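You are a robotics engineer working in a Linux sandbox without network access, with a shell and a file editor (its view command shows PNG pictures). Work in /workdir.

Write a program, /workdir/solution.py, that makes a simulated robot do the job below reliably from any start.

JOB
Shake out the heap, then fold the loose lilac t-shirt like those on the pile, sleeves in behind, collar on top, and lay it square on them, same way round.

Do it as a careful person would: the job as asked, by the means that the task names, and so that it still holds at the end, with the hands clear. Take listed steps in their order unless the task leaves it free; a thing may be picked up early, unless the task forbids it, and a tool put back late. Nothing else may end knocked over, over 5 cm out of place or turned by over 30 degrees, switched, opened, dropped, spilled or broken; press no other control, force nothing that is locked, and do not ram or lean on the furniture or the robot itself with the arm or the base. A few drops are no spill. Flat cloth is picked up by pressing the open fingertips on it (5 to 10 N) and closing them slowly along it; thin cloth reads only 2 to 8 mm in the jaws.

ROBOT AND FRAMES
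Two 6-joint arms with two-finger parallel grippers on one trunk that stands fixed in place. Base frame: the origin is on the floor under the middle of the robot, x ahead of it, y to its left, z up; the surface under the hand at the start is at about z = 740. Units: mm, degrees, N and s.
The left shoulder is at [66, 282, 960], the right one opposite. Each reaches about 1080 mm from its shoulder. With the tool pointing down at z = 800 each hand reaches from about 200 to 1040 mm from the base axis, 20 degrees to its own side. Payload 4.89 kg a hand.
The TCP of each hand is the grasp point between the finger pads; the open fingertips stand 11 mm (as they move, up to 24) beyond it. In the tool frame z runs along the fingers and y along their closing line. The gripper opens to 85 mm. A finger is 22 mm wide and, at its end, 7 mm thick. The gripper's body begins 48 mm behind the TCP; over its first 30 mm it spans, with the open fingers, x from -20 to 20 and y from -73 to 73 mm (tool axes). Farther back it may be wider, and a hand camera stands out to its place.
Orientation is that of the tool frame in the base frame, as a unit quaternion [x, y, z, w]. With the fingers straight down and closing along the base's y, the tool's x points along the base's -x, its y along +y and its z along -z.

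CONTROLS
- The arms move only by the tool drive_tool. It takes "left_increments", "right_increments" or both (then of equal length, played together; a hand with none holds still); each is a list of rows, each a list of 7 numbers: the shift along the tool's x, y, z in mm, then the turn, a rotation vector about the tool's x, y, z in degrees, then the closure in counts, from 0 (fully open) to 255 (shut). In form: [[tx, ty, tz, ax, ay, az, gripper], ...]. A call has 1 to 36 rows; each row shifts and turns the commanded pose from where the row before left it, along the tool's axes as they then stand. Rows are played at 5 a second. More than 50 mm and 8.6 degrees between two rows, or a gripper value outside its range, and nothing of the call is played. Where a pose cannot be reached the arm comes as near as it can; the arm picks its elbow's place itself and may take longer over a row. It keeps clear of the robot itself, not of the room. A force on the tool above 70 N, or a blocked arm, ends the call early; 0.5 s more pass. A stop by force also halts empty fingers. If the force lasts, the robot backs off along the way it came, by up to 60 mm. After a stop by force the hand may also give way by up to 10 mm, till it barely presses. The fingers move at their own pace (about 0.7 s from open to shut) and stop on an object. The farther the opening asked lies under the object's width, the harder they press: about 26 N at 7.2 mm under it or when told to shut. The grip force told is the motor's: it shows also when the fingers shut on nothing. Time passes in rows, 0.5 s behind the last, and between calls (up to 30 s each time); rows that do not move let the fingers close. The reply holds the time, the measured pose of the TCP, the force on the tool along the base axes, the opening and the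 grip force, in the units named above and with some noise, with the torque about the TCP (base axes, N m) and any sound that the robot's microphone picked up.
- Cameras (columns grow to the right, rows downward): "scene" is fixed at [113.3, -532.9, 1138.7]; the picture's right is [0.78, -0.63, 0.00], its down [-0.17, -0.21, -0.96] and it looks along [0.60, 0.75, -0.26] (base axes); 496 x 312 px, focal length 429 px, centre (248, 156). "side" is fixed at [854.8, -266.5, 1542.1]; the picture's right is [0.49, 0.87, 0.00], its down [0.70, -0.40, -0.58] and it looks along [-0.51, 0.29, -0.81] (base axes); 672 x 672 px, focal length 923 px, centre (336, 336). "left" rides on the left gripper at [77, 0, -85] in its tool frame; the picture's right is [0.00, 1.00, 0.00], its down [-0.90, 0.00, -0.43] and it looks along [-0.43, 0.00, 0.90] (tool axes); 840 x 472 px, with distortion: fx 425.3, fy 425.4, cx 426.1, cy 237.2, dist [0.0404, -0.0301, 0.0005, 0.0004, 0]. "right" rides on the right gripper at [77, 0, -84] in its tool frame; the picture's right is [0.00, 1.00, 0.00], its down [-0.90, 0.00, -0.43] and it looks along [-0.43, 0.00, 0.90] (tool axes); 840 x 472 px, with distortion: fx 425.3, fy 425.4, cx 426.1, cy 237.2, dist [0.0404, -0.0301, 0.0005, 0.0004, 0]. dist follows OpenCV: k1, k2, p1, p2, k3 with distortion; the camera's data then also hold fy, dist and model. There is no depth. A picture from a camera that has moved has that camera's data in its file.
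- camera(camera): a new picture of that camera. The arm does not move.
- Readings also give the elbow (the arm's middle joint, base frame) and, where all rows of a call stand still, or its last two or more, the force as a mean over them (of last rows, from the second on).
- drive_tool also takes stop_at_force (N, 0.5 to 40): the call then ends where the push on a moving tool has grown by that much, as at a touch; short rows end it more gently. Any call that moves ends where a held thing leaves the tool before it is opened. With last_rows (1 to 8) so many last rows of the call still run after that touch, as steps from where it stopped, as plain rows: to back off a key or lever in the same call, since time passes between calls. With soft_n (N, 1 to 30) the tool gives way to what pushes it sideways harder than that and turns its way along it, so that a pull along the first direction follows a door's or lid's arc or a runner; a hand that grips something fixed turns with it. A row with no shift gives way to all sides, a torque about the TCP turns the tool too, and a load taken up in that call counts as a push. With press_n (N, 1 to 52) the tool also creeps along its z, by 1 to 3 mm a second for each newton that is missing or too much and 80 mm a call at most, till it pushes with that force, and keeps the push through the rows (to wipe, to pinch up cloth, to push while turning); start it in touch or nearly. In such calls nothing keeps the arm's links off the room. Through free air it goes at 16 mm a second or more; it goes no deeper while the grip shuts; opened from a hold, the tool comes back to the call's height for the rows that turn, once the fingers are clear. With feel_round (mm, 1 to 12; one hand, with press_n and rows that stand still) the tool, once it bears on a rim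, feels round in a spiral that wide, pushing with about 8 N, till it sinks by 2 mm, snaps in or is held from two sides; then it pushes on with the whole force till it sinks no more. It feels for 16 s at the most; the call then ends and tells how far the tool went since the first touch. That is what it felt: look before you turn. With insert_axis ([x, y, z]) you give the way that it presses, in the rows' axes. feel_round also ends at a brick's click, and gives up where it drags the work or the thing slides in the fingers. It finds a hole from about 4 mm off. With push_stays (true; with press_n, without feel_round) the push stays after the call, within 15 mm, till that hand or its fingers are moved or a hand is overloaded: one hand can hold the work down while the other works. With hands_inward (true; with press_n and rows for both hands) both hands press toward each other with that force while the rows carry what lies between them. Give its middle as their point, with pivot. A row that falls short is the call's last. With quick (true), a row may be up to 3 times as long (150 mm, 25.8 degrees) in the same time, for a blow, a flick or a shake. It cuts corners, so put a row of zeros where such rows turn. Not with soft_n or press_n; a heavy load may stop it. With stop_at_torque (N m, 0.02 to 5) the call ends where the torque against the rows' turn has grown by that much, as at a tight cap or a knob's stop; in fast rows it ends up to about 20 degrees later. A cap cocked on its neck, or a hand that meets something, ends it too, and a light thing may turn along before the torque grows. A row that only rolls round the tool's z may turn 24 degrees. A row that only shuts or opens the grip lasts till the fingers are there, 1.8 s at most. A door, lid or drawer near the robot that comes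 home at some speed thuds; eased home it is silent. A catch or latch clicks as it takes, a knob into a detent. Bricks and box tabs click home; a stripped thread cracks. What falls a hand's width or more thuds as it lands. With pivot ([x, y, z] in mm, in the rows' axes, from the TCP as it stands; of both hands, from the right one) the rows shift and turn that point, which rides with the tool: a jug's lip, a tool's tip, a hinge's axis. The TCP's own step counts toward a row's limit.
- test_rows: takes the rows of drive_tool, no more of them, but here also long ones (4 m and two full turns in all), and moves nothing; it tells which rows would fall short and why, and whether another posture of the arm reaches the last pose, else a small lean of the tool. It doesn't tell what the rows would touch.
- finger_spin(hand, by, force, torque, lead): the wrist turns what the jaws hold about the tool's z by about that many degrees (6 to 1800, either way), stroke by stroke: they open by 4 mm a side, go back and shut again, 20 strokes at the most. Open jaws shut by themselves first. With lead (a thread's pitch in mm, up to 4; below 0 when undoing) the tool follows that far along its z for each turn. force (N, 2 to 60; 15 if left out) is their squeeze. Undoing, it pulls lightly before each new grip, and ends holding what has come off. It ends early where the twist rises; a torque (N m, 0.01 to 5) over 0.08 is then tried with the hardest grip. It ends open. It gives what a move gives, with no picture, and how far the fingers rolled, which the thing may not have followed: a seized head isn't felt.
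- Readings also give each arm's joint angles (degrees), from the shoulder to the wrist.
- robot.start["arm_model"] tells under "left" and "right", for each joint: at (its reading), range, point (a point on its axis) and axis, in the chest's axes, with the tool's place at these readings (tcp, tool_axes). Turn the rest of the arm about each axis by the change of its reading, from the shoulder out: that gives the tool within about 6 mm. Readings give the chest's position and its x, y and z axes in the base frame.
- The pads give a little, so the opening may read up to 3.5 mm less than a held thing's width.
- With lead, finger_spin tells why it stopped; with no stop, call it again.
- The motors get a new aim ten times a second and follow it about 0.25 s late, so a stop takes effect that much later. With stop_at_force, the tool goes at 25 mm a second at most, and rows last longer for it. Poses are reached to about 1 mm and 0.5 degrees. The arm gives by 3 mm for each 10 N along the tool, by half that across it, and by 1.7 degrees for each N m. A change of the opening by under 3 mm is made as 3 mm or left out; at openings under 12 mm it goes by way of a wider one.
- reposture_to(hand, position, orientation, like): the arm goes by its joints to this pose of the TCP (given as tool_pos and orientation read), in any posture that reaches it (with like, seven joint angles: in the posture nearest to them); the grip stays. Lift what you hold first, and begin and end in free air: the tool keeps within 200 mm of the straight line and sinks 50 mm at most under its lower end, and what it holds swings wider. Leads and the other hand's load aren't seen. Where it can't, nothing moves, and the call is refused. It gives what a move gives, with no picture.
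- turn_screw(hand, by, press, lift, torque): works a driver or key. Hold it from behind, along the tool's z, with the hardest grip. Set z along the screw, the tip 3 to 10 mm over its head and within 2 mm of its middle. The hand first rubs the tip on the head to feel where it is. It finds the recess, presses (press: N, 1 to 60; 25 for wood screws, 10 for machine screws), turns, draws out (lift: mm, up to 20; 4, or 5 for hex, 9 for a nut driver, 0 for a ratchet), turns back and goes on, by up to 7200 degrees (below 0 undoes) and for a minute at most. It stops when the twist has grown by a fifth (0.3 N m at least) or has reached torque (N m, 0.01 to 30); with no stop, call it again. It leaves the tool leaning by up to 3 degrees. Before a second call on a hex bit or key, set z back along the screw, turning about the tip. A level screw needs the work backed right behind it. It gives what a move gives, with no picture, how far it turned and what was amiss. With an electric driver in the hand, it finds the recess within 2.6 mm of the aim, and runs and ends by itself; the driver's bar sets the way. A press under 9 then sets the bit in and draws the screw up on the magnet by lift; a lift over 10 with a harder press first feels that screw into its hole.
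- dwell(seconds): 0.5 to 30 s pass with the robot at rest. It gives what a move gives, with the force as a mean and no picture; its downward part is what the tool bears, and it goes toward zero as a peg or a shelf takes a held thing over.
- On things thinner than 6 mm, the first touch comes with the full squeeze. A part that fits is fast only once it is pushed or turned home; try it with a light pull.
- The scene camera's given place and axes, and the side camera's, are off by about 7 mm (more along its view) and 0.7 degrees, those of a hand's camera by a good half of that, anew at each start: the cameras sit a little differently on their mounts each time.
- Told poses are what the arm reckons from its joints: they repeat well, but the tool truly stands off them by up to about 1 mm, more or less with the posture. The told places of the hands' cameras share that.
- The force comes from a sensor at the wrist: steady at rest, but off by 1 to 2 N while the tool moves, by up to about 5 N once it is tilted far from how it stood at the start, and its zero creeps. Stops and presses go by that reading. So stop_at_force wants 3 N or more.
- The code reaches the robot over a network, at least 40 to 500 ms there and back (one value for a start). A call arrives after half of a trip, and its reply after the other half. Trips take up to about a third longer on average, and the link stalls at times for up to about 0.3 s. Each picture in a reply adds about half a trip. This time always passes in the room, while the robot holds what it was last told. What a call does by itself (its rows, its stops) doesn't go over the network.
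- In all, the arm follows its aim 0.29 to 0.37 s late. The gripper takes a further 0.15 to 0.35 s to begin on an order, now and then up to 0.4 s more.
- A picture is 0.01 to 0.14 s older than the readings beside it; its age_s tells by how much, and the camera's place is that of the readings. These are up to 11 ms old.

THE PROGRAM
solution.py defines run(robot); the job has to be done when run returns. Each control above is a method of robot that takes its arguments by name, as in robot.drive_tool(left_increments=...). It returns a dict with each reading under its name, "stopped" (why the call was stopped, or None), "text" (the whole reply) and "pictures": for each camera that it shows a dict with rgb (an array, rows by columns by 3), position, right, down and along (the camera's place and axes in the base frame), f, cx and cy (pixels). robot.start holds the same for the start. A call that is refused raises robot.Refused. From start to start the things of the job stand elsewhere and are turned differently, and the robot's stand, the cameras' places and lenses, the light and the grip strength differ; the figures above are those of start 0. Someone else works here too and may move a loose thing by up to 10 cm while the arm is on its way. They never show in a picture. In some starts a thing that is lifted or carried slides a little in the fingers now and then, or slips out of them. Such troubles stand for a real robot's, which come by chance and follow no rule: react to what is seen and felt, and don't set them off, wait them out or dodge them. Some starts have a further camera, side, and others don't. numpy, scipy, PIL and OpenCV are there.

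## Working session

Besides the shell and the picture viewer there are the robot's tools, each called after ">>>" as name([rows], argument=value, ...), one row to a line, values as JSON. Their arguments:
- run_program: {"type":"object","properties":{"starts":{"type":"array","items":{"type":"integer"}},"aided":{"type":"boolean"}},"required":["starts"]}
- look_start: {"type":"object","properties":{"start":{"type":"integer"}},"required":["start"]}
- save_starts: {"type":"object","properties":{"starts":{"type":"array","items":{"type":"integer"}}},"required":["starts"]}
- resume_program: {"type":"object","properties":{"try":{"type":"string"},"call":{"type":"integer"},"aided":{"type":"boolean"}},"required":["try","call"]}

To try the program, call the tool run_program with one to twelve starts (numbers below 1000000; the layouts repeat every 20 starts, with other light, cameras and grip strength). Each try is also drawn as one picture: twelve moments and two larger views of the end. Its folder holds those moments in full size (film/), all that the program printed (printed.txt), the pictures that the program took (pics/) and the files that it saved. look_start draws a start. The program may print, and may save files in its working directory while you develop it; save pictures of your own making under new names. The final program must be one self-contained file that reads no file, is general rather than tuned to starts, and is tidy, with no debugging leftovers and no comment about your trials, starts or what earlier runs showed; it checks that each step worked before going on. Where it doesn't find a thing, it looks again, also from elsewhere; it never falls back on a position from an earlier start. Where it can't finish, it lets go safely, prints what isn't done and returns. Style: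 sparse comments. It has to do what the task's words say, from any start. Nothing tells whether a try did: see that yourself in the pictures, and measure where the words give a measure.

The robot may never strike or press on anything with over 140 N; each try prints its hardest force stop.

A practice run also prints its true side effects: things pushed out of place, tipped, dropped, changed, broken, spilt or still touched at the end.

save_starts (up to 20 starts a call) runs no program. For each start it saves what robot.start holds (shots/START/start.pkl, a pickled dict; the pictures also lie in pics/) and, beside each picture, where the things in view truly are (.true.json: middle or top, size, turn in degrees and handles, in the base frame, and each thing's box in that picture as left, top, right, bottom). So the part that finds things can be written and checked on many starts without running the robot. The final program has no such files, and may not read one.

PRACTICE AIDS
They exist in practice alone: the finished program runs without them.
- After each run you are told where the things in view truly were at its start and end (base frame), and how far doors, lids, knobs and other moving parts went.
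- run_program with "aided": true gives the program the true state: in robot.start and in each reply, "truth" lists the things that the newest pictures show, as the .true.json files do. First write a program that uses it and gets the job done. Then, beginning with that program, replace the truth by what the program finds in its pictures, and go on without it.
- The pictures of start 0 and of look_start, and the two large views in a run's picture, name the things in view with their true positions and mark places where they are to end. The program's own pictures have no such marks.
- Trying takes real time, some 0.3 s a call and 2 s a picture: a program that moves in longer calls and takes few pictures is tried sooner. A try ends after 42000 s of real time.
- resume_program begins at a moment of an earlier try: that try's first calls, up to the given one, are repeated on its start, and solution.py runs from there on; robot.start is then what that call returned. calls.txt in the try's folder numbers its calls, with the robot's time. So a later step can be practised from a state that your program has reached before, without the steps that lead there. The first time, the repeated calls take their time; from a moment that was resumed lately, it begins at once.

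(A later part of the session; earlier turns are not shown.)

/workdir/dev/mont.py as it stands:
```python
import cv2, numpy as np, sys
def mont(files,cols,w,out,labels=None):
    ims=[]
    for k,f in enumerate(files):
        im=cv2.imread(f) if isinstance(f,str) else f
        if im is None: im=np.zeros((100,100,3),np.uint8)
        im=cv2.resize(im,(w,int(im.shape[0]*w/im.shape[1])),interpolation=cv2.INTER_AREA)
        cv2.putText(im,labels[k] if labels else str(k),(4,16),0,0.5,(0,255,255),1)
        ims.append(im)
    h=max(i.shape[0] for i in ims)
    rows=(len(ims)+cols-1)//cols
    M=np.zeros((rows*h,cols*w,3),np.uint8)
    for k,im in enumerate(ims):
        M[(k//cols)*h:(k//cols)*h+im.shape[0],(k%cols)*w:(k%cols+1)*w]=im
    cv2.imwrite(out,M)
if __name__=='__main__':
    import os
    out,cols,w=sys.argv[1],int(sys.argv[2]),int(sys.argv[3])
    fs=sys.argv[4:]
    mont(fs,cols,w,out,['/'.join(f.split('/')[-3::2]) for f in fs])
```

View /workdir/dev/m_scene.png

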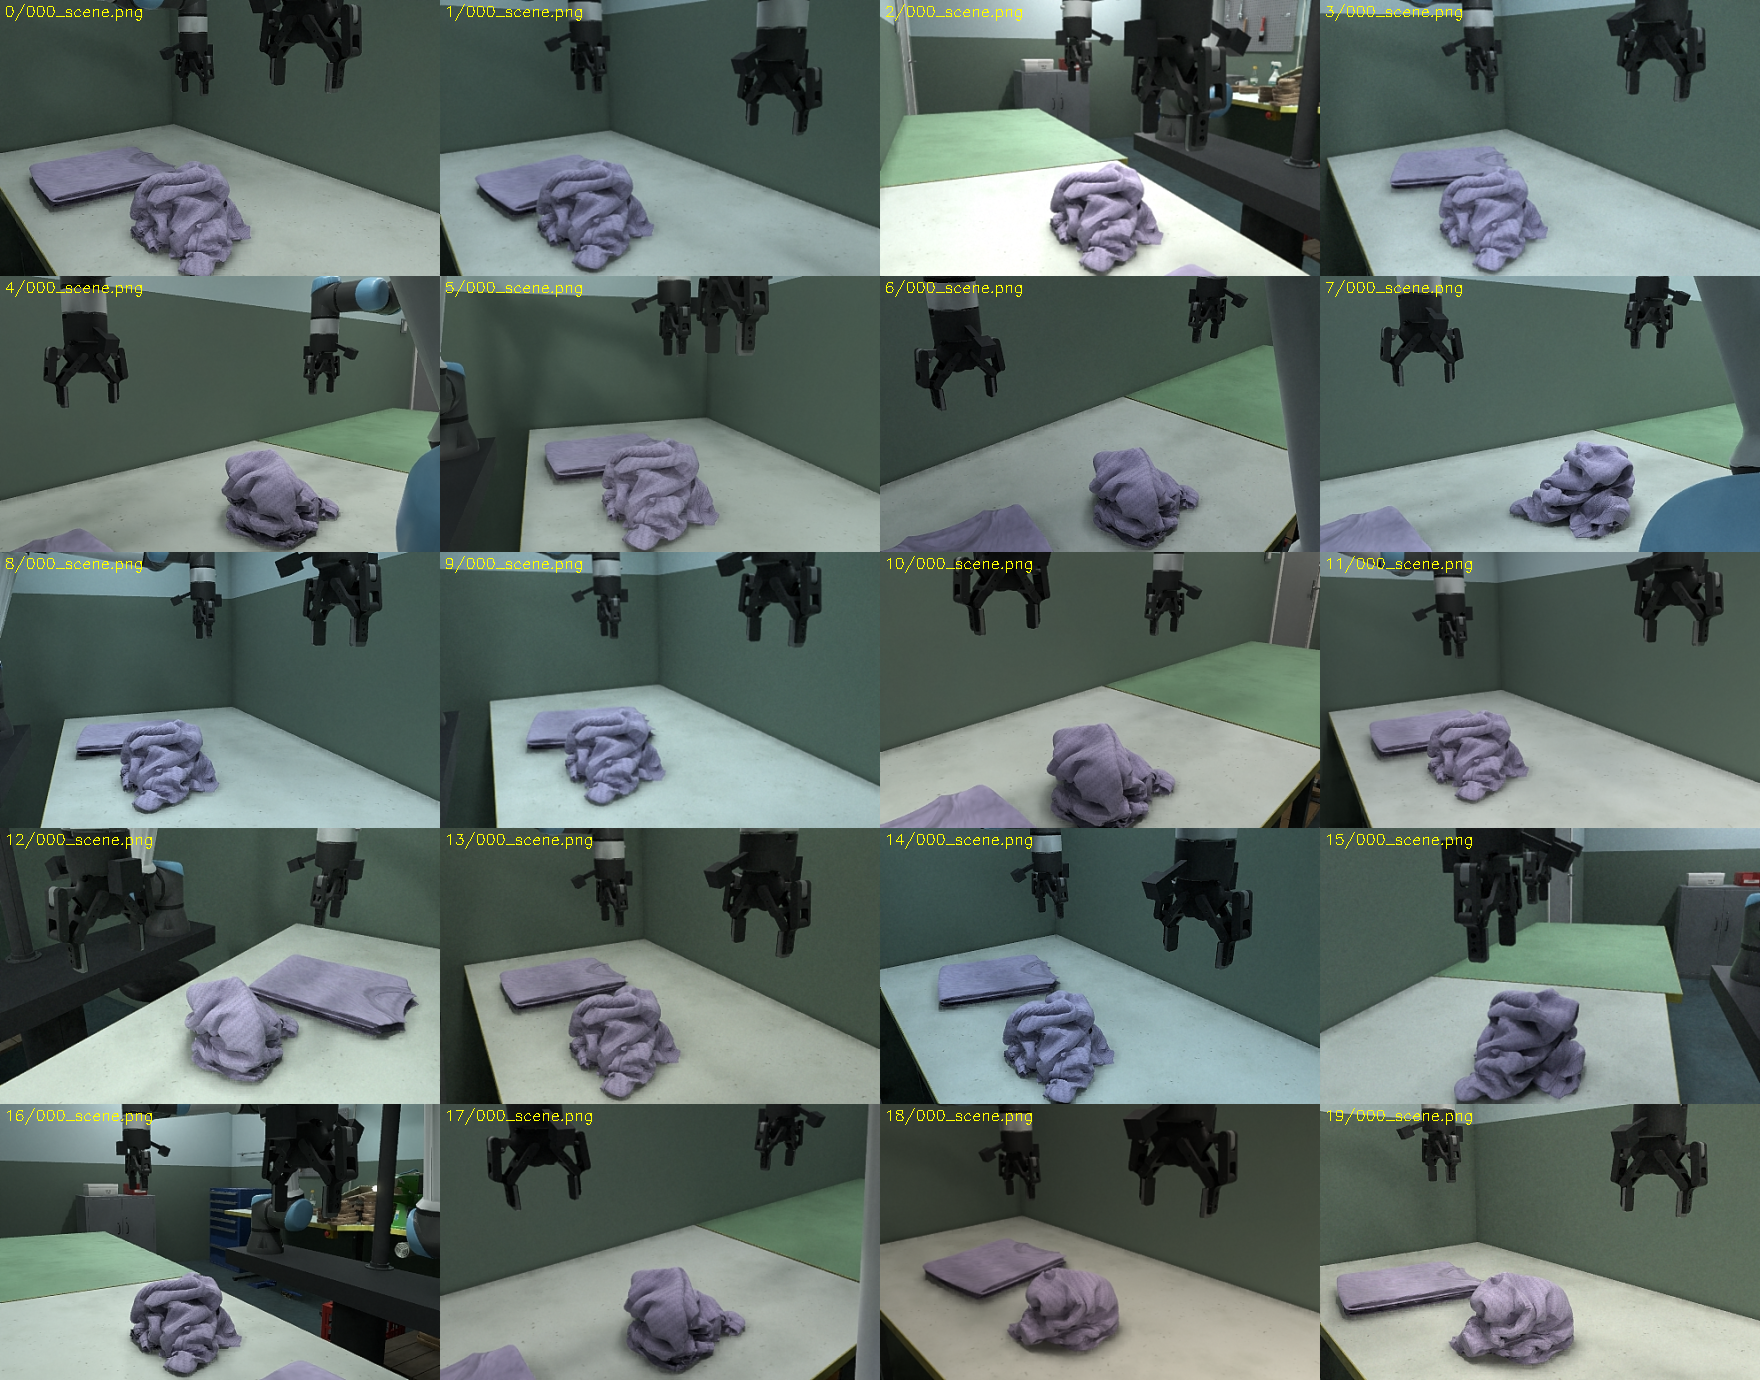

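View /workdir/dev/m_side.png

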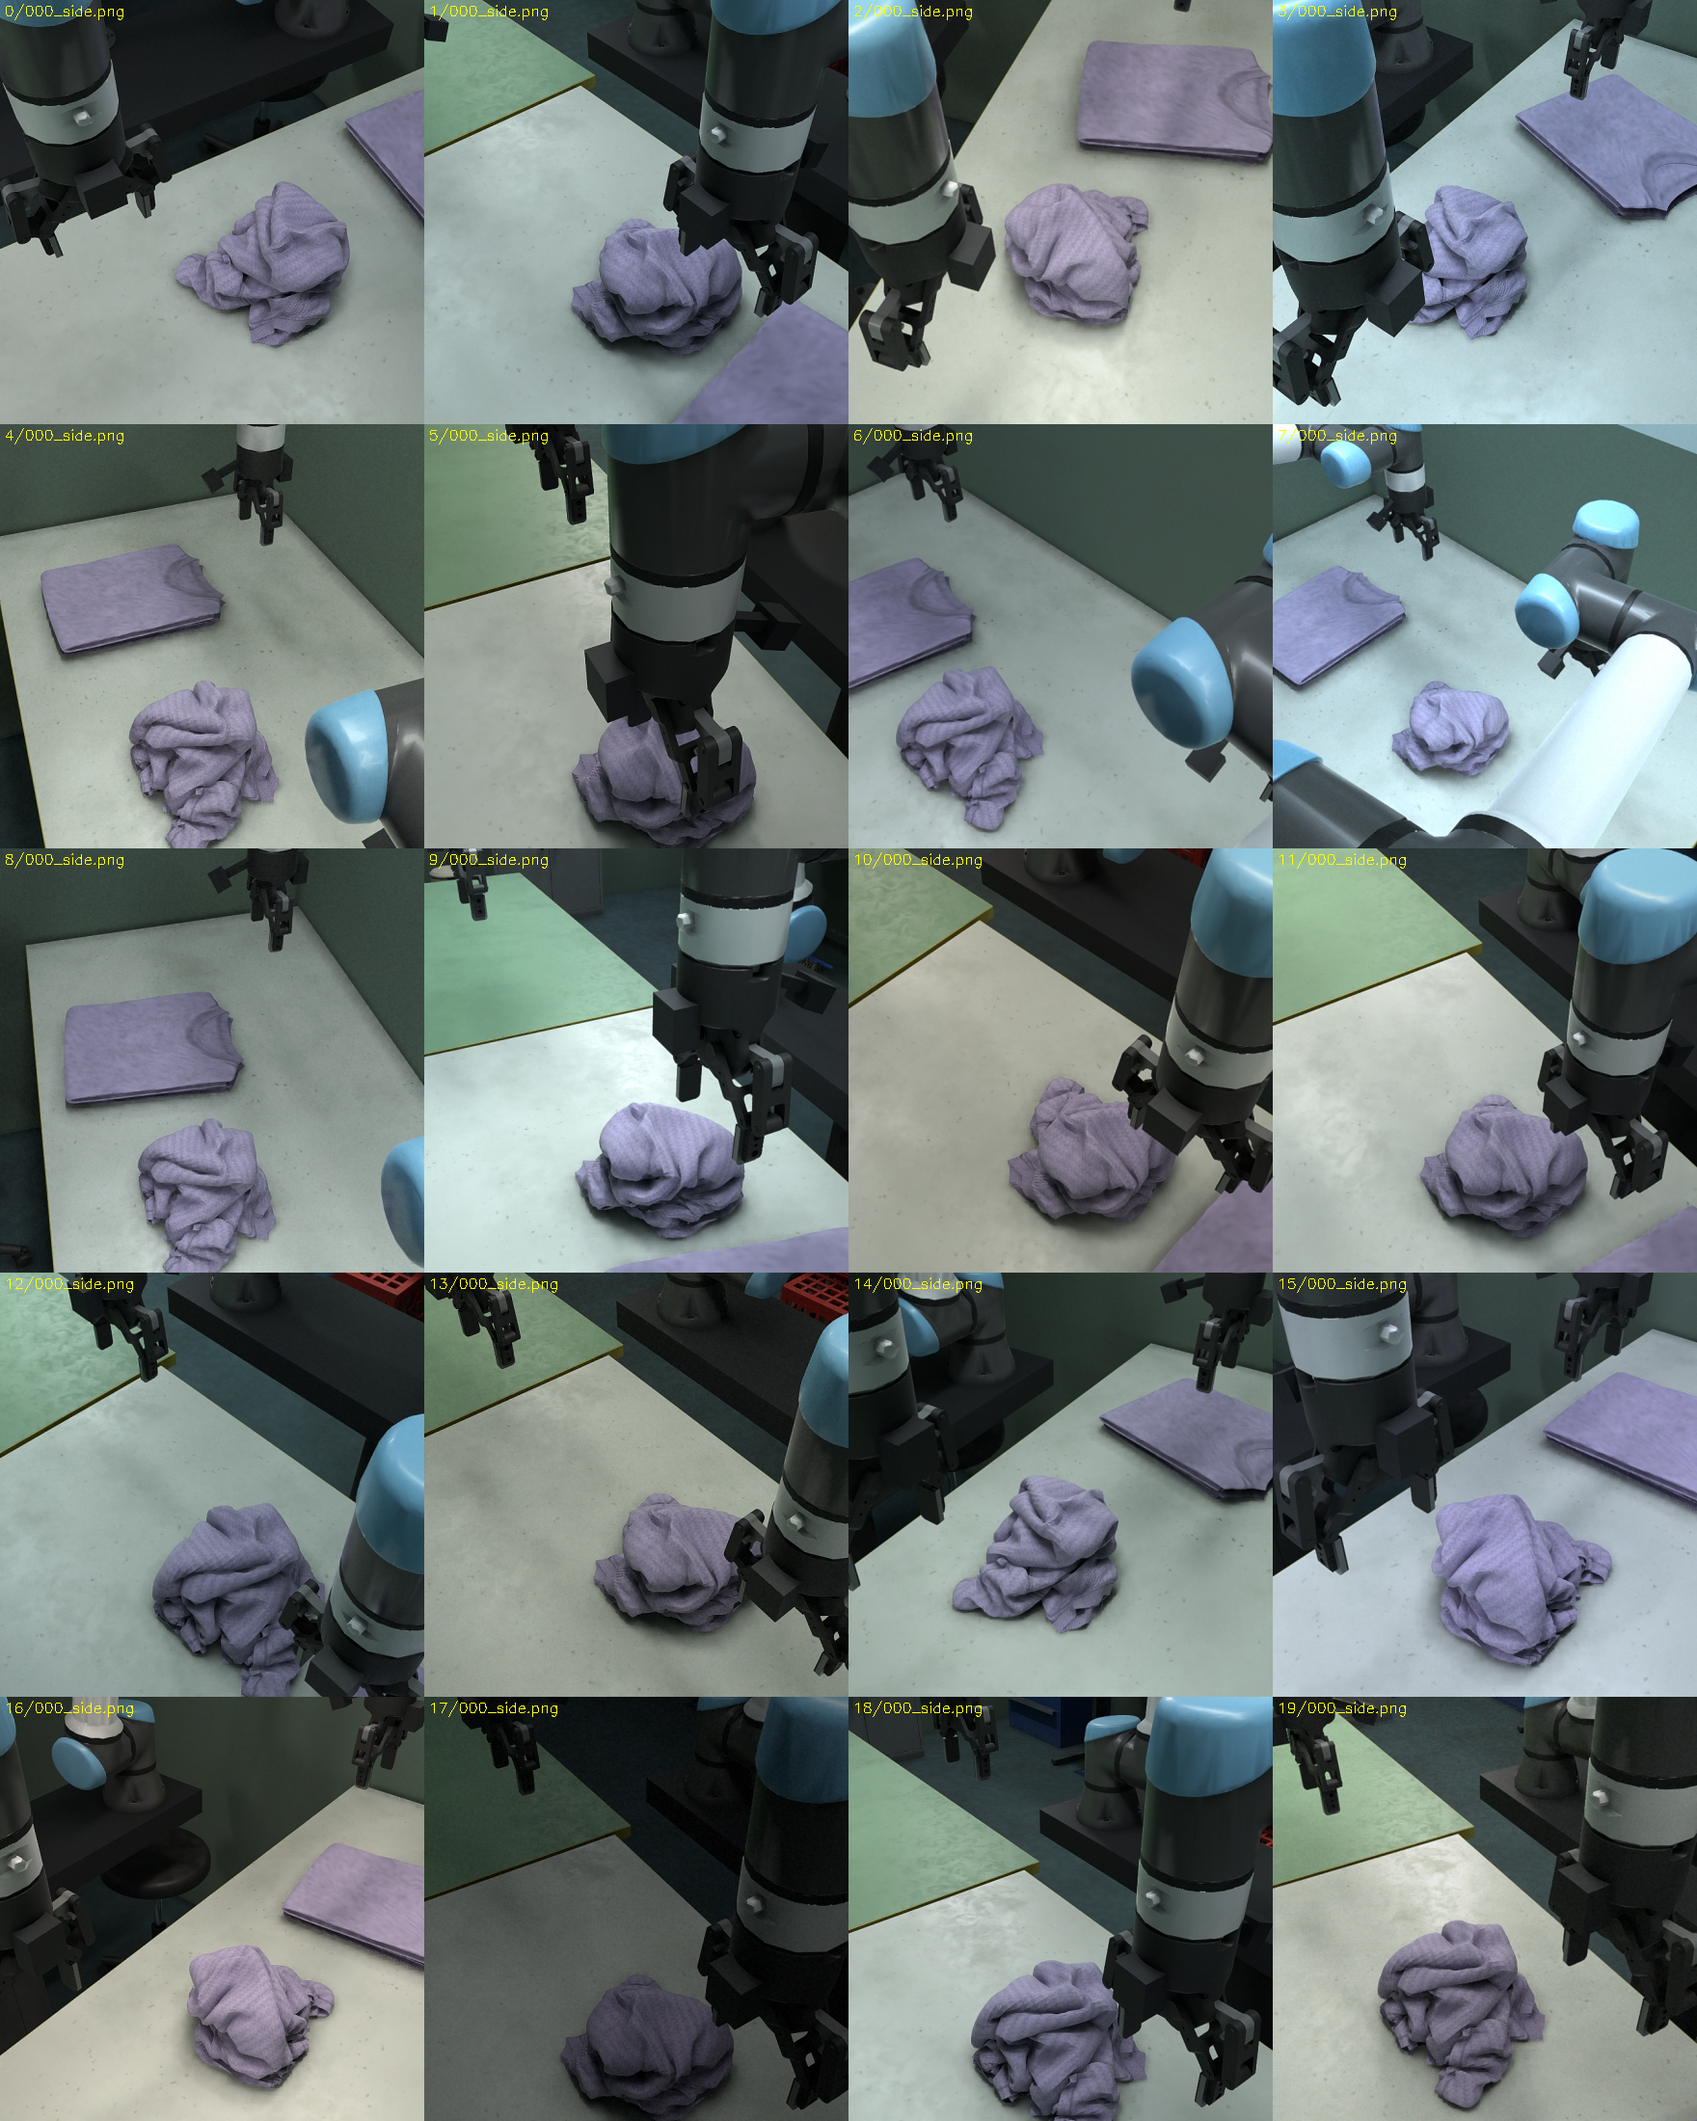

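View /workdir/dev/m_left.png

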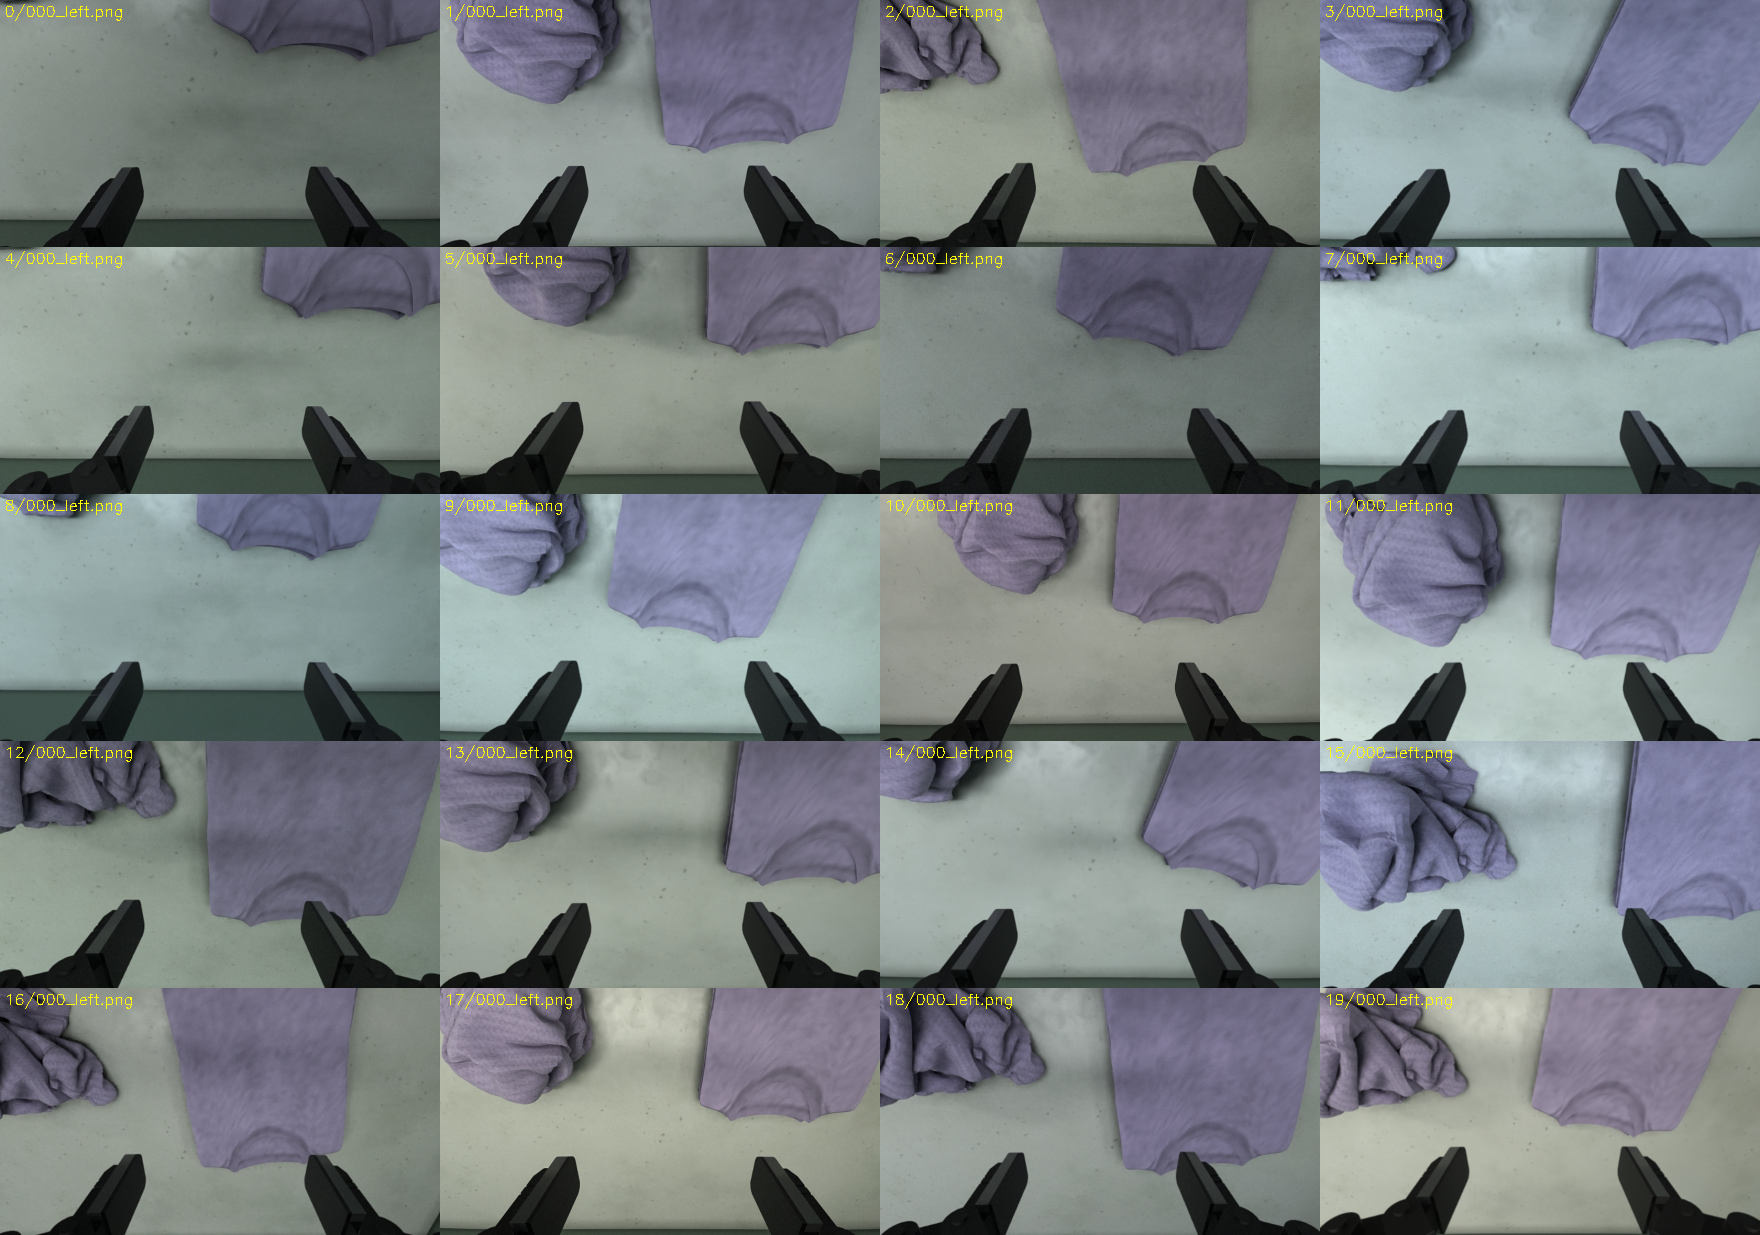

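View /workdir/dev/m_right.png

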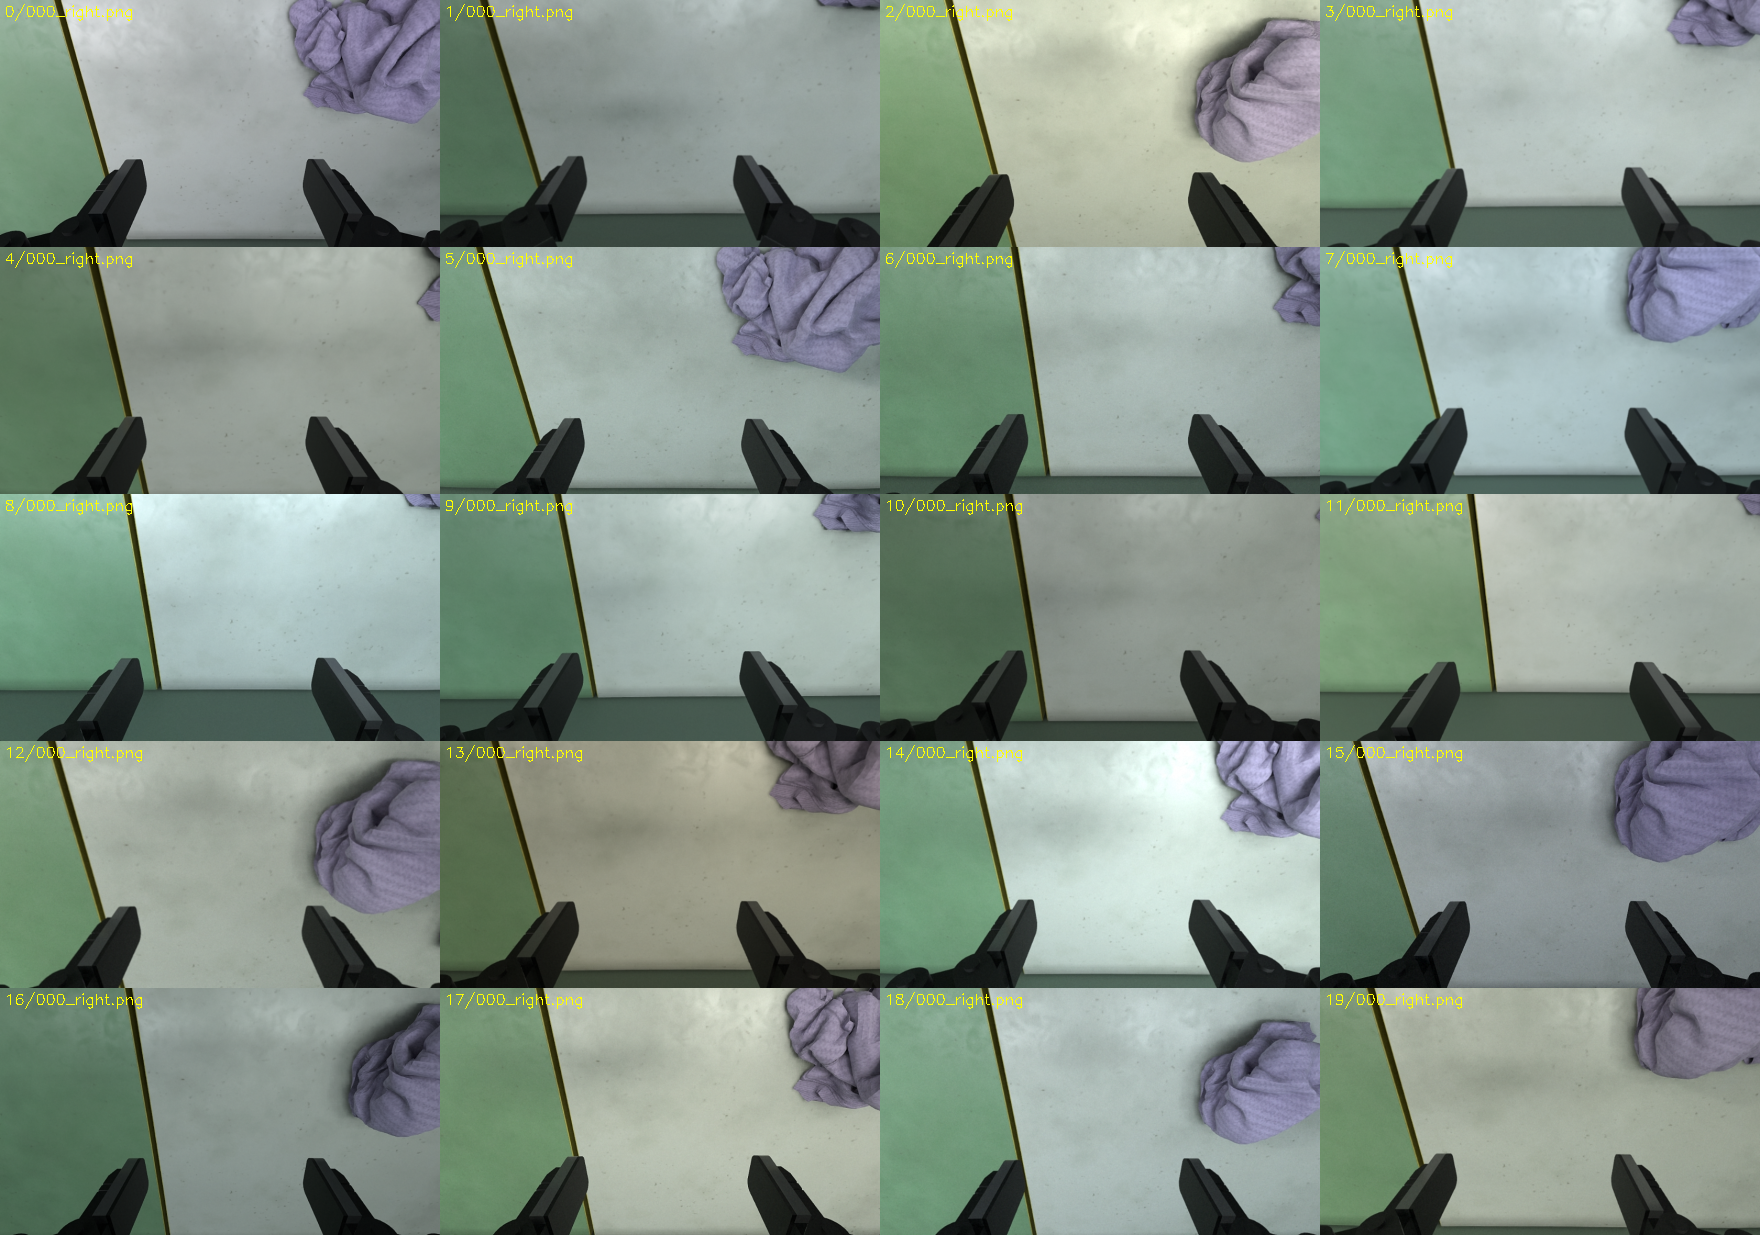

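```bash
cd /workdir
cat > dev/lib.py <<'E'
import numpy as np
import cv2
from scipy.spatial.transform import Rotation as Rot, Slerp

HANDS = ("left", "right")
DOWN = Rot.from_quat([0, 1, 0, 0])


def ori(yaw=0.0, pitch=0.0, roll=0.0):
    """Fingers down, then tipped forward by pitch, to the left by roll, and turned by yaw."""
    return (Rot.from_euler("z", yaw, degrees=True) * Rot.from_euler("x", roll, degrees=True)
            * Rot.from_euler("y", -pitch, degrees=True) * DOWN)


class Arms:
    def __init__(self, robot):
        self.robot = robot
        self.last = robot.start
        self.grip = {h: 0 if self.last[h + "_finger_gap"] > 80 else 255 for h in HANDS}

    def pos(self, h):
        return np.array(self.last[h + "_tool_pos"], float)

    def rot(self, h):
        return Rot.from_quat(self.last[h + "_orientation"])

    def gap(self, h):
        return self.last[h + "_finger_gap"]

    def force(self, h):
        return np.array(self.last[h + "_contact_force"], float)

    def play(self, paths, **opts):
        """paths: hand -> list of (position, rotation, grip), one per row."""
        n = max(len(p) for p in paths.values())
        for a in range(0, n, 36):
            args = {}
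            for h, path in paths.items():
                path = path + [path[-1]] * (n - len(path))
                p, r = (self.pos(h), self.rot(h)) if a == 0 else path[a - 1][:2]
                rows = []
                for q, s, g in path[a:a + 36]:
                    rows.append([*map(float, r.inv().apply(q - p)),
                                 *map(float, (r.inv() * s).as_rotvec(degrees=True)), int(round(g))])
                    p, r = q, s
                args[h + "_increments"] = rows
                self.grip[h] = rows[-1][6]
            self.last = self.robot.drive_tool(**args, **opts)
            if self.last["stopped"]:
                break
        return self.last

    def plan(self, legs, step=48.0, turn=8.3):
        """legs: list of dicts hand -> (position, rotation, grip); None keeps a value."""
        hands = [h for h in HANDS if any(h in leg for leg in legs)]
        now = {h: (self.pos(h), self.rot(h), self.grip[h]) for h in hands}
        paths = {h: [] for h in hands}
        for leg in legs:
            goal = {}
            for h in hands:
                want = list(leg.get(h, ())) + [None] * 3
                goal[h] = tuple(now[h][i] if want[i] is None else want[i] for i in range(3))
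            n = leg.get("rows", 1)
            for h in hands:
                n = max(n, np.linalg.norm(np.subtract(goal[h][0], now[h][0])) / leg.get("step", step),
                        np.degrees((now[h][1].inv() * goal[h][1]).magnitude()) / turn)
            n = int(np.ceil(n - 1e-6))
            for h in hands:
                (p, r, g), (q, s, k) = now[h], goal[h]
                q = np.array(q, float)
                spin = (r.inv() * s).as_rotvec()
                for i in range(1, n + 1):
                    t = i / n
                    paths[h].append((p + (q - p) * t, r * Rot.from_rotvec(spin * t), g + (k - g) * t))
                now[h] = (q, s, k)
        return paths

    def go(self, *legs, step=48.0, turn=8.3, **opts):
        return self.play(self.plan(legs, step, turn), **opts)

    def look(self, cam):
        self.last = self.robot.camera(camera=cam)
        return self.last["pictures"][cam]


def project(pic, pts):
    d = np.asarray(pts, float) - pic["position"]
    z = d @ pic["along"]
    x, y = d @ pic["right"] / z, d @ pic["down"] / z
    if "dist" in pic:
        k1, k2, p1, p2, k3 = pic["dist"]
        r2 = np.minimum(x * x + y * y, 1.7)
        s = 1 + r2 * (k1 + r2 * (k2 + r2 * k3))
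        x, y = x * s + 2 * p1 * x * y + p2 * (r2 + 2 * x * x), y * s + p1 * (r2 + 2 * y * y) + 2 * p2 * x * y
    uv = np.stack([pic["f"] * x + pic["cx"], pic.get("fy", pic["f"]) * y + pic["cy"]], -1)
    return np.where((z > 1)[..., None], uv, -1e4)


def rays(pic, uv):
    k = np.array([[pic["f"], 0, pic["cx"]], [0, pic.get("fy", pic["f"]), pic["cy"]], [0, 0, 1]])
    n = cv2.undistortPoints(np.asarray(uv, float).reshape(-1, 1, 2), k, np.array(pic.get("dist", np.zeros(5)), float)).reshape(-1, 2)
    return n[:, :1] * pic["right"] + n[:, 1:] * pic["down"] + pic["along"]


def on_plane(pic, uv, z):
    d = rays(pic, uv)
    return pic["position"] + d * ((z - pic["position"][2]) / d[:, 2:])
E
cat > dev/p1.py <<'E'

import time
def run(robot):
    a = Arms(robot)
    t0=time.time()
    def log(s):
        print(s, 'clock',a.last['clock'],'real',round(time.time()-t0,1), a.pos('left'), a.pos('right'), a.gap('left'),a.gap('right'),a.force('left'),a.force('right'), a.last['stopped'], list(a.last.get('pictures',{})))
    a.go({'left':([560,380,1400],ori(0,-25)),'right':([560,-200,1400],ori(0,-25))})
    log('up'); print(a.last['text'])
    for c in ('left','right'): a.look(c); log(c)
    print(a.last['text'])
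    c=[t for t in robot.start['truth'] if t['name'].startswith('lilac')][0]['centre']
    a.go({'left':([450,480,1300],ori(0,0)),'right':([c[0],c[1],950],ori(0,0))})
    log('over')
    a.go({'right':([c[0],c[1],830],)}, step=30)
    log('down')
    a.go({'right':(None,None,255),'rows':5},{'rows':2})
    log('shut')
    a.go({'right':([c[0],c[1]-100,1550],)})
    log('lift')
    print(a.last['text'])
    a.go({'left':([450,480,1100],ori(-90,65))})
    log('l')
    for c in ('left','scene','side'): a.look(c); log(c)
    print(a.last['truth'])
E
cat dev/lib.py dev/p1.py > solution.py
```

```text
(no output)
```

>>> run_program(starts=[0], aided=true)

```text
start 0: the program crashed; ended at 3 s after 2 calls; force stops 0; side effects: none; picture: runs/002_start0/film.png
truly, at the start (base frame, mm): lilac t-shirt middle [500.0, 52.0, 784.0], its own corners (two of the hem, then the upper outer ends) [[406.0, 44.0, 744.0], [510.0, 71.0, 742.0], [419.0, -73.0, 752.0], [431.0, 112.0, 741.0]], the middle of its top edge [609.0, 21.0, 745.0], 12% lying open; folded lilac t-shirt middle [497.0, 445.0, 769.0], turned -93.0 degrees; folded lilac t-shirt middle [513.0, 444.0, 749.0], turned -96.0 degrees
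truly, at the end (base frame, mm): lilac t-shirt middle [500.0, 52.0, 784.0], its own corners (two of the hem, then the upper outer ends) [[406.0, 44.0, 744.0], [510.0, 71.0, 742.0], [419.0, -73.0, 752.0], [431.0, 112.0, 741.0]], the middle of its top edge [609.0, 21.0, 745.0], 12% lying open
up clock 2.7 real 4.1 [ 579.9  371.7 1343.4] [ 553.5 -200.3 1337.8] 85.2 85.2 [ 0.6 -0.8 -1.4] [ 0.8  0.2 -0.3] None []
clock: 2.7
left_tool_pos: [579.9, 371.7, 1343.4]
left_orientation: [0.001, 0.983, -0.001, -0.183]
left_contact_force: [0.6, -0.8, -1.4]
left_torque: [0.1, 0.12, -0.05]
left_finger_gap: 85.2
left_grasp_force: 0.0
left_joint angles: [-8.2, 35.4, 0.0, 5.0, 19.5, 92.9, -7.7]
left_elbow: [305.0, 448.1, 1306.2]
left hand out of reach, approached as far as the arm can: row 9 (row 9: joint 3 at its end (1 is at the shoulder); short by 16.0 mm and 1.0 degrees)
right_tool_pos: [553.5, -200.3, 1337.8]
right_orientation: [0.0, 0.984, -0.001, -0.176]
right_contact_force: [0.8, 0.2, -0.3]
right_torque: [-0.02, 0.12, 0.04]
right_finger_gap: 85.2
right_grasp_force: 0.1
right_joint angles: [8.3, 37.9, 0.0, 1.2, 19.1, 87.2, 7.8]
right_elbow: [318.0, -375.1, 1295.0]
right hand out of reach, approached as far as the arm can: row 9 (row 9: joint 3 at its end (1 is at the shoulder); short by 29.0 mm and 2.0 degrees)
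left joints allow a turn about the tool's z of: [160.0, -180.0]
right joints allow a turn about the tool's z of: [160.0, -180.0]
chest position: [0.2, -0.1, 960.0]
chest axes: [[1.0, 0.0001, -0.0003], [-0.0001, 1.0, -0.0001], [0.0003, 0.0001, 1.0]]
Traceback (most recent call last):
  File "solution.py", line 117, in run
    for c in ('left','right'): a.look(c); log(c)
                                          ~~~^^^
  File "solution.py", line 114, in log
    print(s, 'clock',a.last['clock'],'real',round(time.time()-t0,1), a.pos('left'), a.pos('right'), a.gap('left'),a.gap('right'),a.force('left'),a.force('right'), a.last['stopped'], list(a.last.get('pictures',{})))
                     ~~~~~~^^^^^^^^^
KeyError: 'clock'
```

```bash
cd /workdir; python3 - <<'E'
s=open('dev/lib.py').read()
s=s.replace('''        self.last = self.robot.camera(camera=cam)
        return self.last["pictures"][cam]''','''        self.seen = self.robot.camera(camera=cam)
        return self.seen["pictures"][cam]''')
open('dev/lib.py','w').write(s)
E
cat > dev/p1.py <<'E'

import time
def run(robot):
    a = Arms(robot)
    t0=time.time()
    def log(s):
        print(s, 'clock',a.last['clock'],'real',round(time.time()-t0,1), a.pos('left'), a.pos('right'), a.gap('left'),a.gap('right'),a.force('left'),a.force('right'), a.last['stopped'], list(a.last.get('pictures',{})))
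    a.go({'left':([520,380,1300],ori(0,-15)),'right':([520,-200,1300],ori(0,-15))})
    log('up')
    for c in ('left','right'): a.look(c); log(c)
    print(a.seen['text'], list(a.seen))
    c=[t for t in robot.start['truth'] if t['name'].startswith('lilac')][0]['centre']
    a.go({'left':([450,480,1200],ori(0,0)),'right':([c[0],c[1],950],ori(0,0))})
    log('over')
    a.go({'right':([c[0],c[1],830],)}, step=30)
    log('down')
    a.go({'right':(None,None,255),'rows':5},{'rows':2})
    log('shut')
    a.go({'right':([c[0],c[1]-100,1150],)},{'right':([c[0]+100,c[1]-100,1550],ori(0,80))})
    log('lift')
    print(a.last['text'])
    a.go({'left':([550,480,1100],ori(-90,65))})
    log('l')
    print(a.last['text'])
    for c in ('left','scene','side'): a.look(c); log(c)
    print(a.seen['truth'])
E
cat dev/lib.py dev/p1.py > solution.py
```

```text
(no output)
```

>>> run_program(starts=[0], aided=true)

```text
start 0: the program ran to its end; ended at 21 s after 11 calls; force stops 0; side effects: works shirt is still touched; picture: runs/003_start0/film.png
truly, at the start (base frame, mm): lilac t-shirt middle [500.0, 52.0, 784.0], its own corners (two of the hem, then the upper outer ends) [[406.0, 44.0, 744.0], [510.0, 71.0, 742.0], [419.0, -73.0, 752.0], [431.0, 112.0, 741.0]], the middle of its top edge [609.0, 21.0, 745.0], 12% lying open; folded lilac t-shirt middle [497.0, 445.0, 769.0], turned -93.0 degrees; folded lilac t-shirt middle [513.0, 444.0, 749.0], turned -96.0 degrees
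truly, at the end (base frame, mm): lilac t-shirt middle [652.0, -33.0, 1402.0], its own corners (two of the hem, then the upper outer ends) [[613.0, -72.0, 1270.0], [652.0, -49.0, 1403.0], [668.0, -89.0, 1271.0], [604.0, 51.0, 1172.0]], the middle of its top edge [685.0, -12.0, 1239.0], 8% lying open; folded lilac t-shirt middle [497.0, 445.0, 769.0], turned -93.0 degrees; folded lilac t-shirt middle [513.0, 444.0, 749.0], turned -96.0 degrees
1
left_joint angles: [-28.5, -15.3, 0.0, 94.6, 78.8, 90.1, -28.6]
left_elbow: [-35.1, 359.9, 1370.0]
right_tool_pos: [604.7, -47.1, 1549.4]
right_orientation: [-0.001, 0.769, 0.001, 0.639]
right_contact_force: [0.3, 0.6, -1.8]
right_torque: [0.01, 0.06, -0.19]
right_finger_gap: 10.8
right_grasp_force: 23.3
right_joint angles: [34.4, 9.1, 0.0, 63.7, 150.2, 123.6, 7.1]
right_elbow: [110.9, -375.8, 1380.2]
right joints allow a turn about the tool's z of: [160.0, -180.0]
chest position: [-0.0, -0.2, 960.0]
chest axes: [[1.0, 0.0, -0.0001], [0.0, 1.0, 0.0], [0.0001, 0.0, 1.0]]
l clock 19.8 real 382.6 [ 549.   480.4 1099.8] [ 604.9  -47.2 1549.2] 85.2 10.8 [1.9 1.6 1. ] [ 0.3  0.4 -2.6] None []
clock: 19.8
left_tool_pos: [549.0, 480.4, 1099.8]
left_orientation: [0.596, 0.596, -0.38, 0.38]
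left_contact_force: [1.9, 1.6, 1.0]
left_torque: [0.0, 0.2, -0.29]
left_finger_gap: 85.2
left_grasp_force: 0.1
left_joint angles: [-43.5, 14.8, 0.0, 87.9, 46.8, 48.9, -156.0]
left_elbow: [144.2, 489.8, 1370.9]
right_tool_pos: [604.9, -47.2, 1549.2]
right_orientation: [0.0, 0.769, 0.001, 0.639]
right_contact_force: [0.3, 0.4, -2.6]
right_torque: [0.01, -0.04, -0.16]
right_finger_gap: 10.8
right_grasp_force: 22.9
right_joint angles: [34.4, 9.1, 0.0, 63.7, 150.2, 123.5, 7.1]
right_elbow: [110.9, -375.8, 1380.2]
left joints allow a turn about the tool's z of: [20.0, -330.0]
chest position: [-0.0, -0.2, 960.0]
chest axes: [[1.0, -0.0001, 0.0], [0.0001, 1.0, 0.0], [0.0, 0.0, 1.0]]
left clock 19.8 real 394.4 [ 549.   480.4 1099.8] [ 604.9  -47.2 1549.2] 85.2 10.8 [1.9 1.6 1. ] [ 0.3  0.4 -2.6] None []
scene clock 19.8 real 403.7 [ 549.   480.4 1099.8] [ 604.9  -47.2 1549.2] 85.2 10.8 [1.9 1.6 1. ] [ 0.3  0.4 -2.6] None []
side clock 19.8 real 412.5 [ 549.   480.4 1099.8] [ 604.9  -47.2 1549.2] 85.2 10.8 [1.9 1.6 1. ] [ 0.3  0.4 -2.6] None []
[{'name': 'lilac t-shirt', 'centre': [652.0, -33.0, 1402.0], 'corners': [[559.0, -25.0, 1265.0], [674.0, -126.0, 1425.0], [762.0, -77.0, 1269.0], [656.0, 68.0, 1207.0]], 'top_z': 1616.0, 'own_corners': [[613.0, -73.0, 1270.0], [652.0, -49.0, 1403.0], [668.0, -90.0, 1271.0], [605.0, 52.0, 1172.0]], 'lies_open': 0.08, 'neck': [685.0, -12.0, 1239.0]}, {'name': 'folded lilac t-shirt', 'centre': [497.0, 445.0, 769.0], 'size': [286.0, 372.0, 20.0], 'yaw': -93.0, 'tilt': 0, 'foot_top_z': [760.0, 779.0]}, {'name': 'folded lilac t-shirt', 'centre': [513.0, 444.0, 749.0], 'size': [286.0, 372.0, 20.0], 'yaw': -96.0, 'tilt': 0, 'foot_top_z': [736.0, 762.0]}]
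```

```bash
cd /workdir; grep -E 'real' runs/003_start0/printed.txt | cut -c1-200; ls -R runs/003_start0; cat runs/003_start0/calls.txt | cut -c1-200
```

```text
up clock 2.4 real 3.3 [ 519.6  379.8 1300.1] [ 519.8 -199.4 1299.6] 85.2 85.2 [ 0.3 -0.3 -0.8] [0.4 1.2 0.7] None []
left clock 2.4 real 4.8 [ 519.6  379.8 1300.1] [ 519.8 -199.4 1299.6] 85.2 85.2 [ 0.3 -0.3 -0.8] [0.4 1.2 0.7] None []
right clock 2.4 real 6.1 [ 519.6  379.8 1300.1] [ 519.8 -199.4 1299.6] 85.2 85.2 [ 0.3 -0.3 -0.8] [0.4 1.2 0.7] None []
over clock 5.6 real 10.3 [ 450.   480.  1199.6] [500.   52.4 951.4] 85.2 85.2 [-0.2  0.5 -0.3] [0.3 0.7 0. ] None []
down clock 7.4 real 30.0 [ 450.1  479.7 1199.8] [500.   52.1 829.6] 85.2 85.2 [ 0.2  0.2 -0.3] [-0.6  2.  -0.4] None []
shut clock 12.1 real 163.1 [ 450.1  479.7 1199.7] [499.9  52.1 829.9] 85.2 10.8 [ 0.   0.2 -0.2] [-0.3  1.   0.6] None []
lift clock 16.4 real 282.5 [ 450.2  479.7 1199.7] [ 604.7  -47.1 1549.4] 85.2 10.8 [ 0.3 -0.1 -0.2] [ 0.3  0.6 -1.8] None []
l clock 19.8 real 382.6 [ 549.   480.4 1099.8] [ 604.9  -47.2 1549.2] 85.2 10.8 [1.9 1.6 1. ] [ 0.3  0.4 -2.6] None []
left clock 19.8 real 394.4 [ 549.   480.4 1099.8] [ 604.9  -47.2 1549.2] 85.2 10.8 [1.9 1.6 1. ] [ 0.3  0.4 -2.6] None []
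scene clock 19.8 real 403.7 [ 549.   480.4 1099.8] [ 604.9  -47.2 1549.2] 85.2 10.8 [1.9 1.6 1. ] [ 0.3  0.4 -2.6] None []
side clock 19.8 real 412.5 [ 549.   480.4 1099.8] [ 604.9  -47.2 1549.2] 85.2 10.8 [1.9 1.6 1. ] [ 0.3  0.4 -2.6] None []
runs/003_start0:
calls.txt
film
film.png
pics
printed.txt
solution.py

runs/003_start0/film:
00_0s.png
01_0s.png
02_6s.png
03_6s.png
04_12s.png
05_12s.png
06_20s.png
07_20s.png
08_20s.png
09_20s.png
10_21s.png
11_21s.png

runs/003_start0/pics:
000_left.json
000_left.png
000_right.json
000_right.png
000_scene.json
000_scene.png
000_side.json
000_side.png
002_left.json
002_left.png
003_right.json
003_right.png
012_left.json
012_left.png
013_scene.json
013_scene.png
014_side.json
014_side.png
1 2.4 s drive_tool
2 2.6 s camera
3 2.8 s camera
4 5.6 s drive_tool
5 7.4 s drive_tool
6 12.1 s drive_tool
7 16.4 s drive_tool
8 19.8 s drive_tool
9 20.0 s camera
10 20.3 s camera
11 20.5 s camera
```

View /workdir/runs/003_start0/film.png

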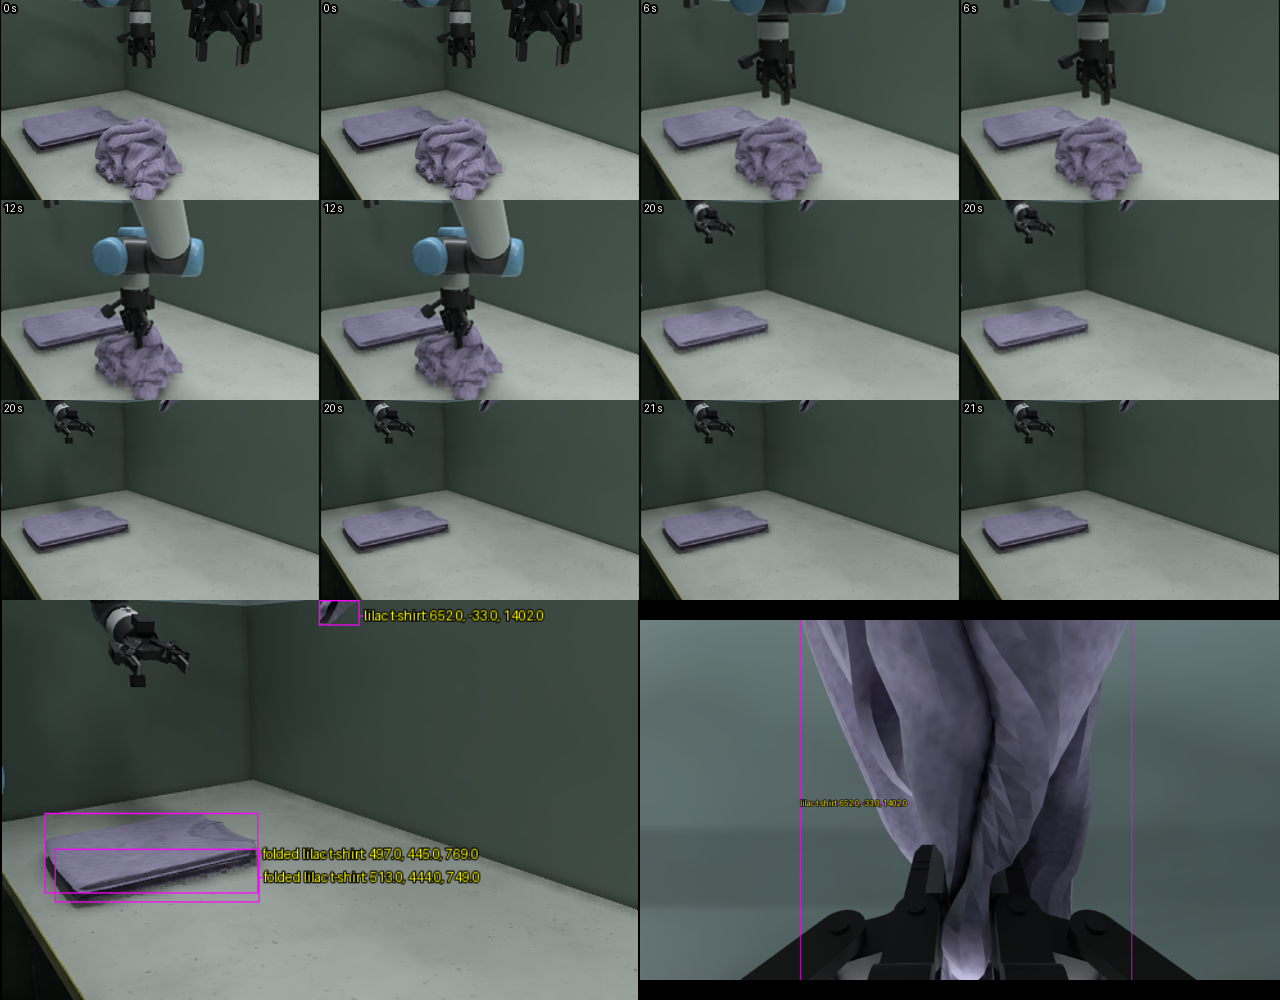

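```bash
cd /workdir; P=runs/003_start0/pics; python3 dev/mont.py dev/m.png 2 840 $P/002_left.png $P/003_right.png $P/012_left.png runs/003_start0/film/04_12s.png; python3 -c "import mujoco; print(mujoco.__version__)"; lscpu | head -20
```

```text
3.10.0bash: lscpu: command not found
```

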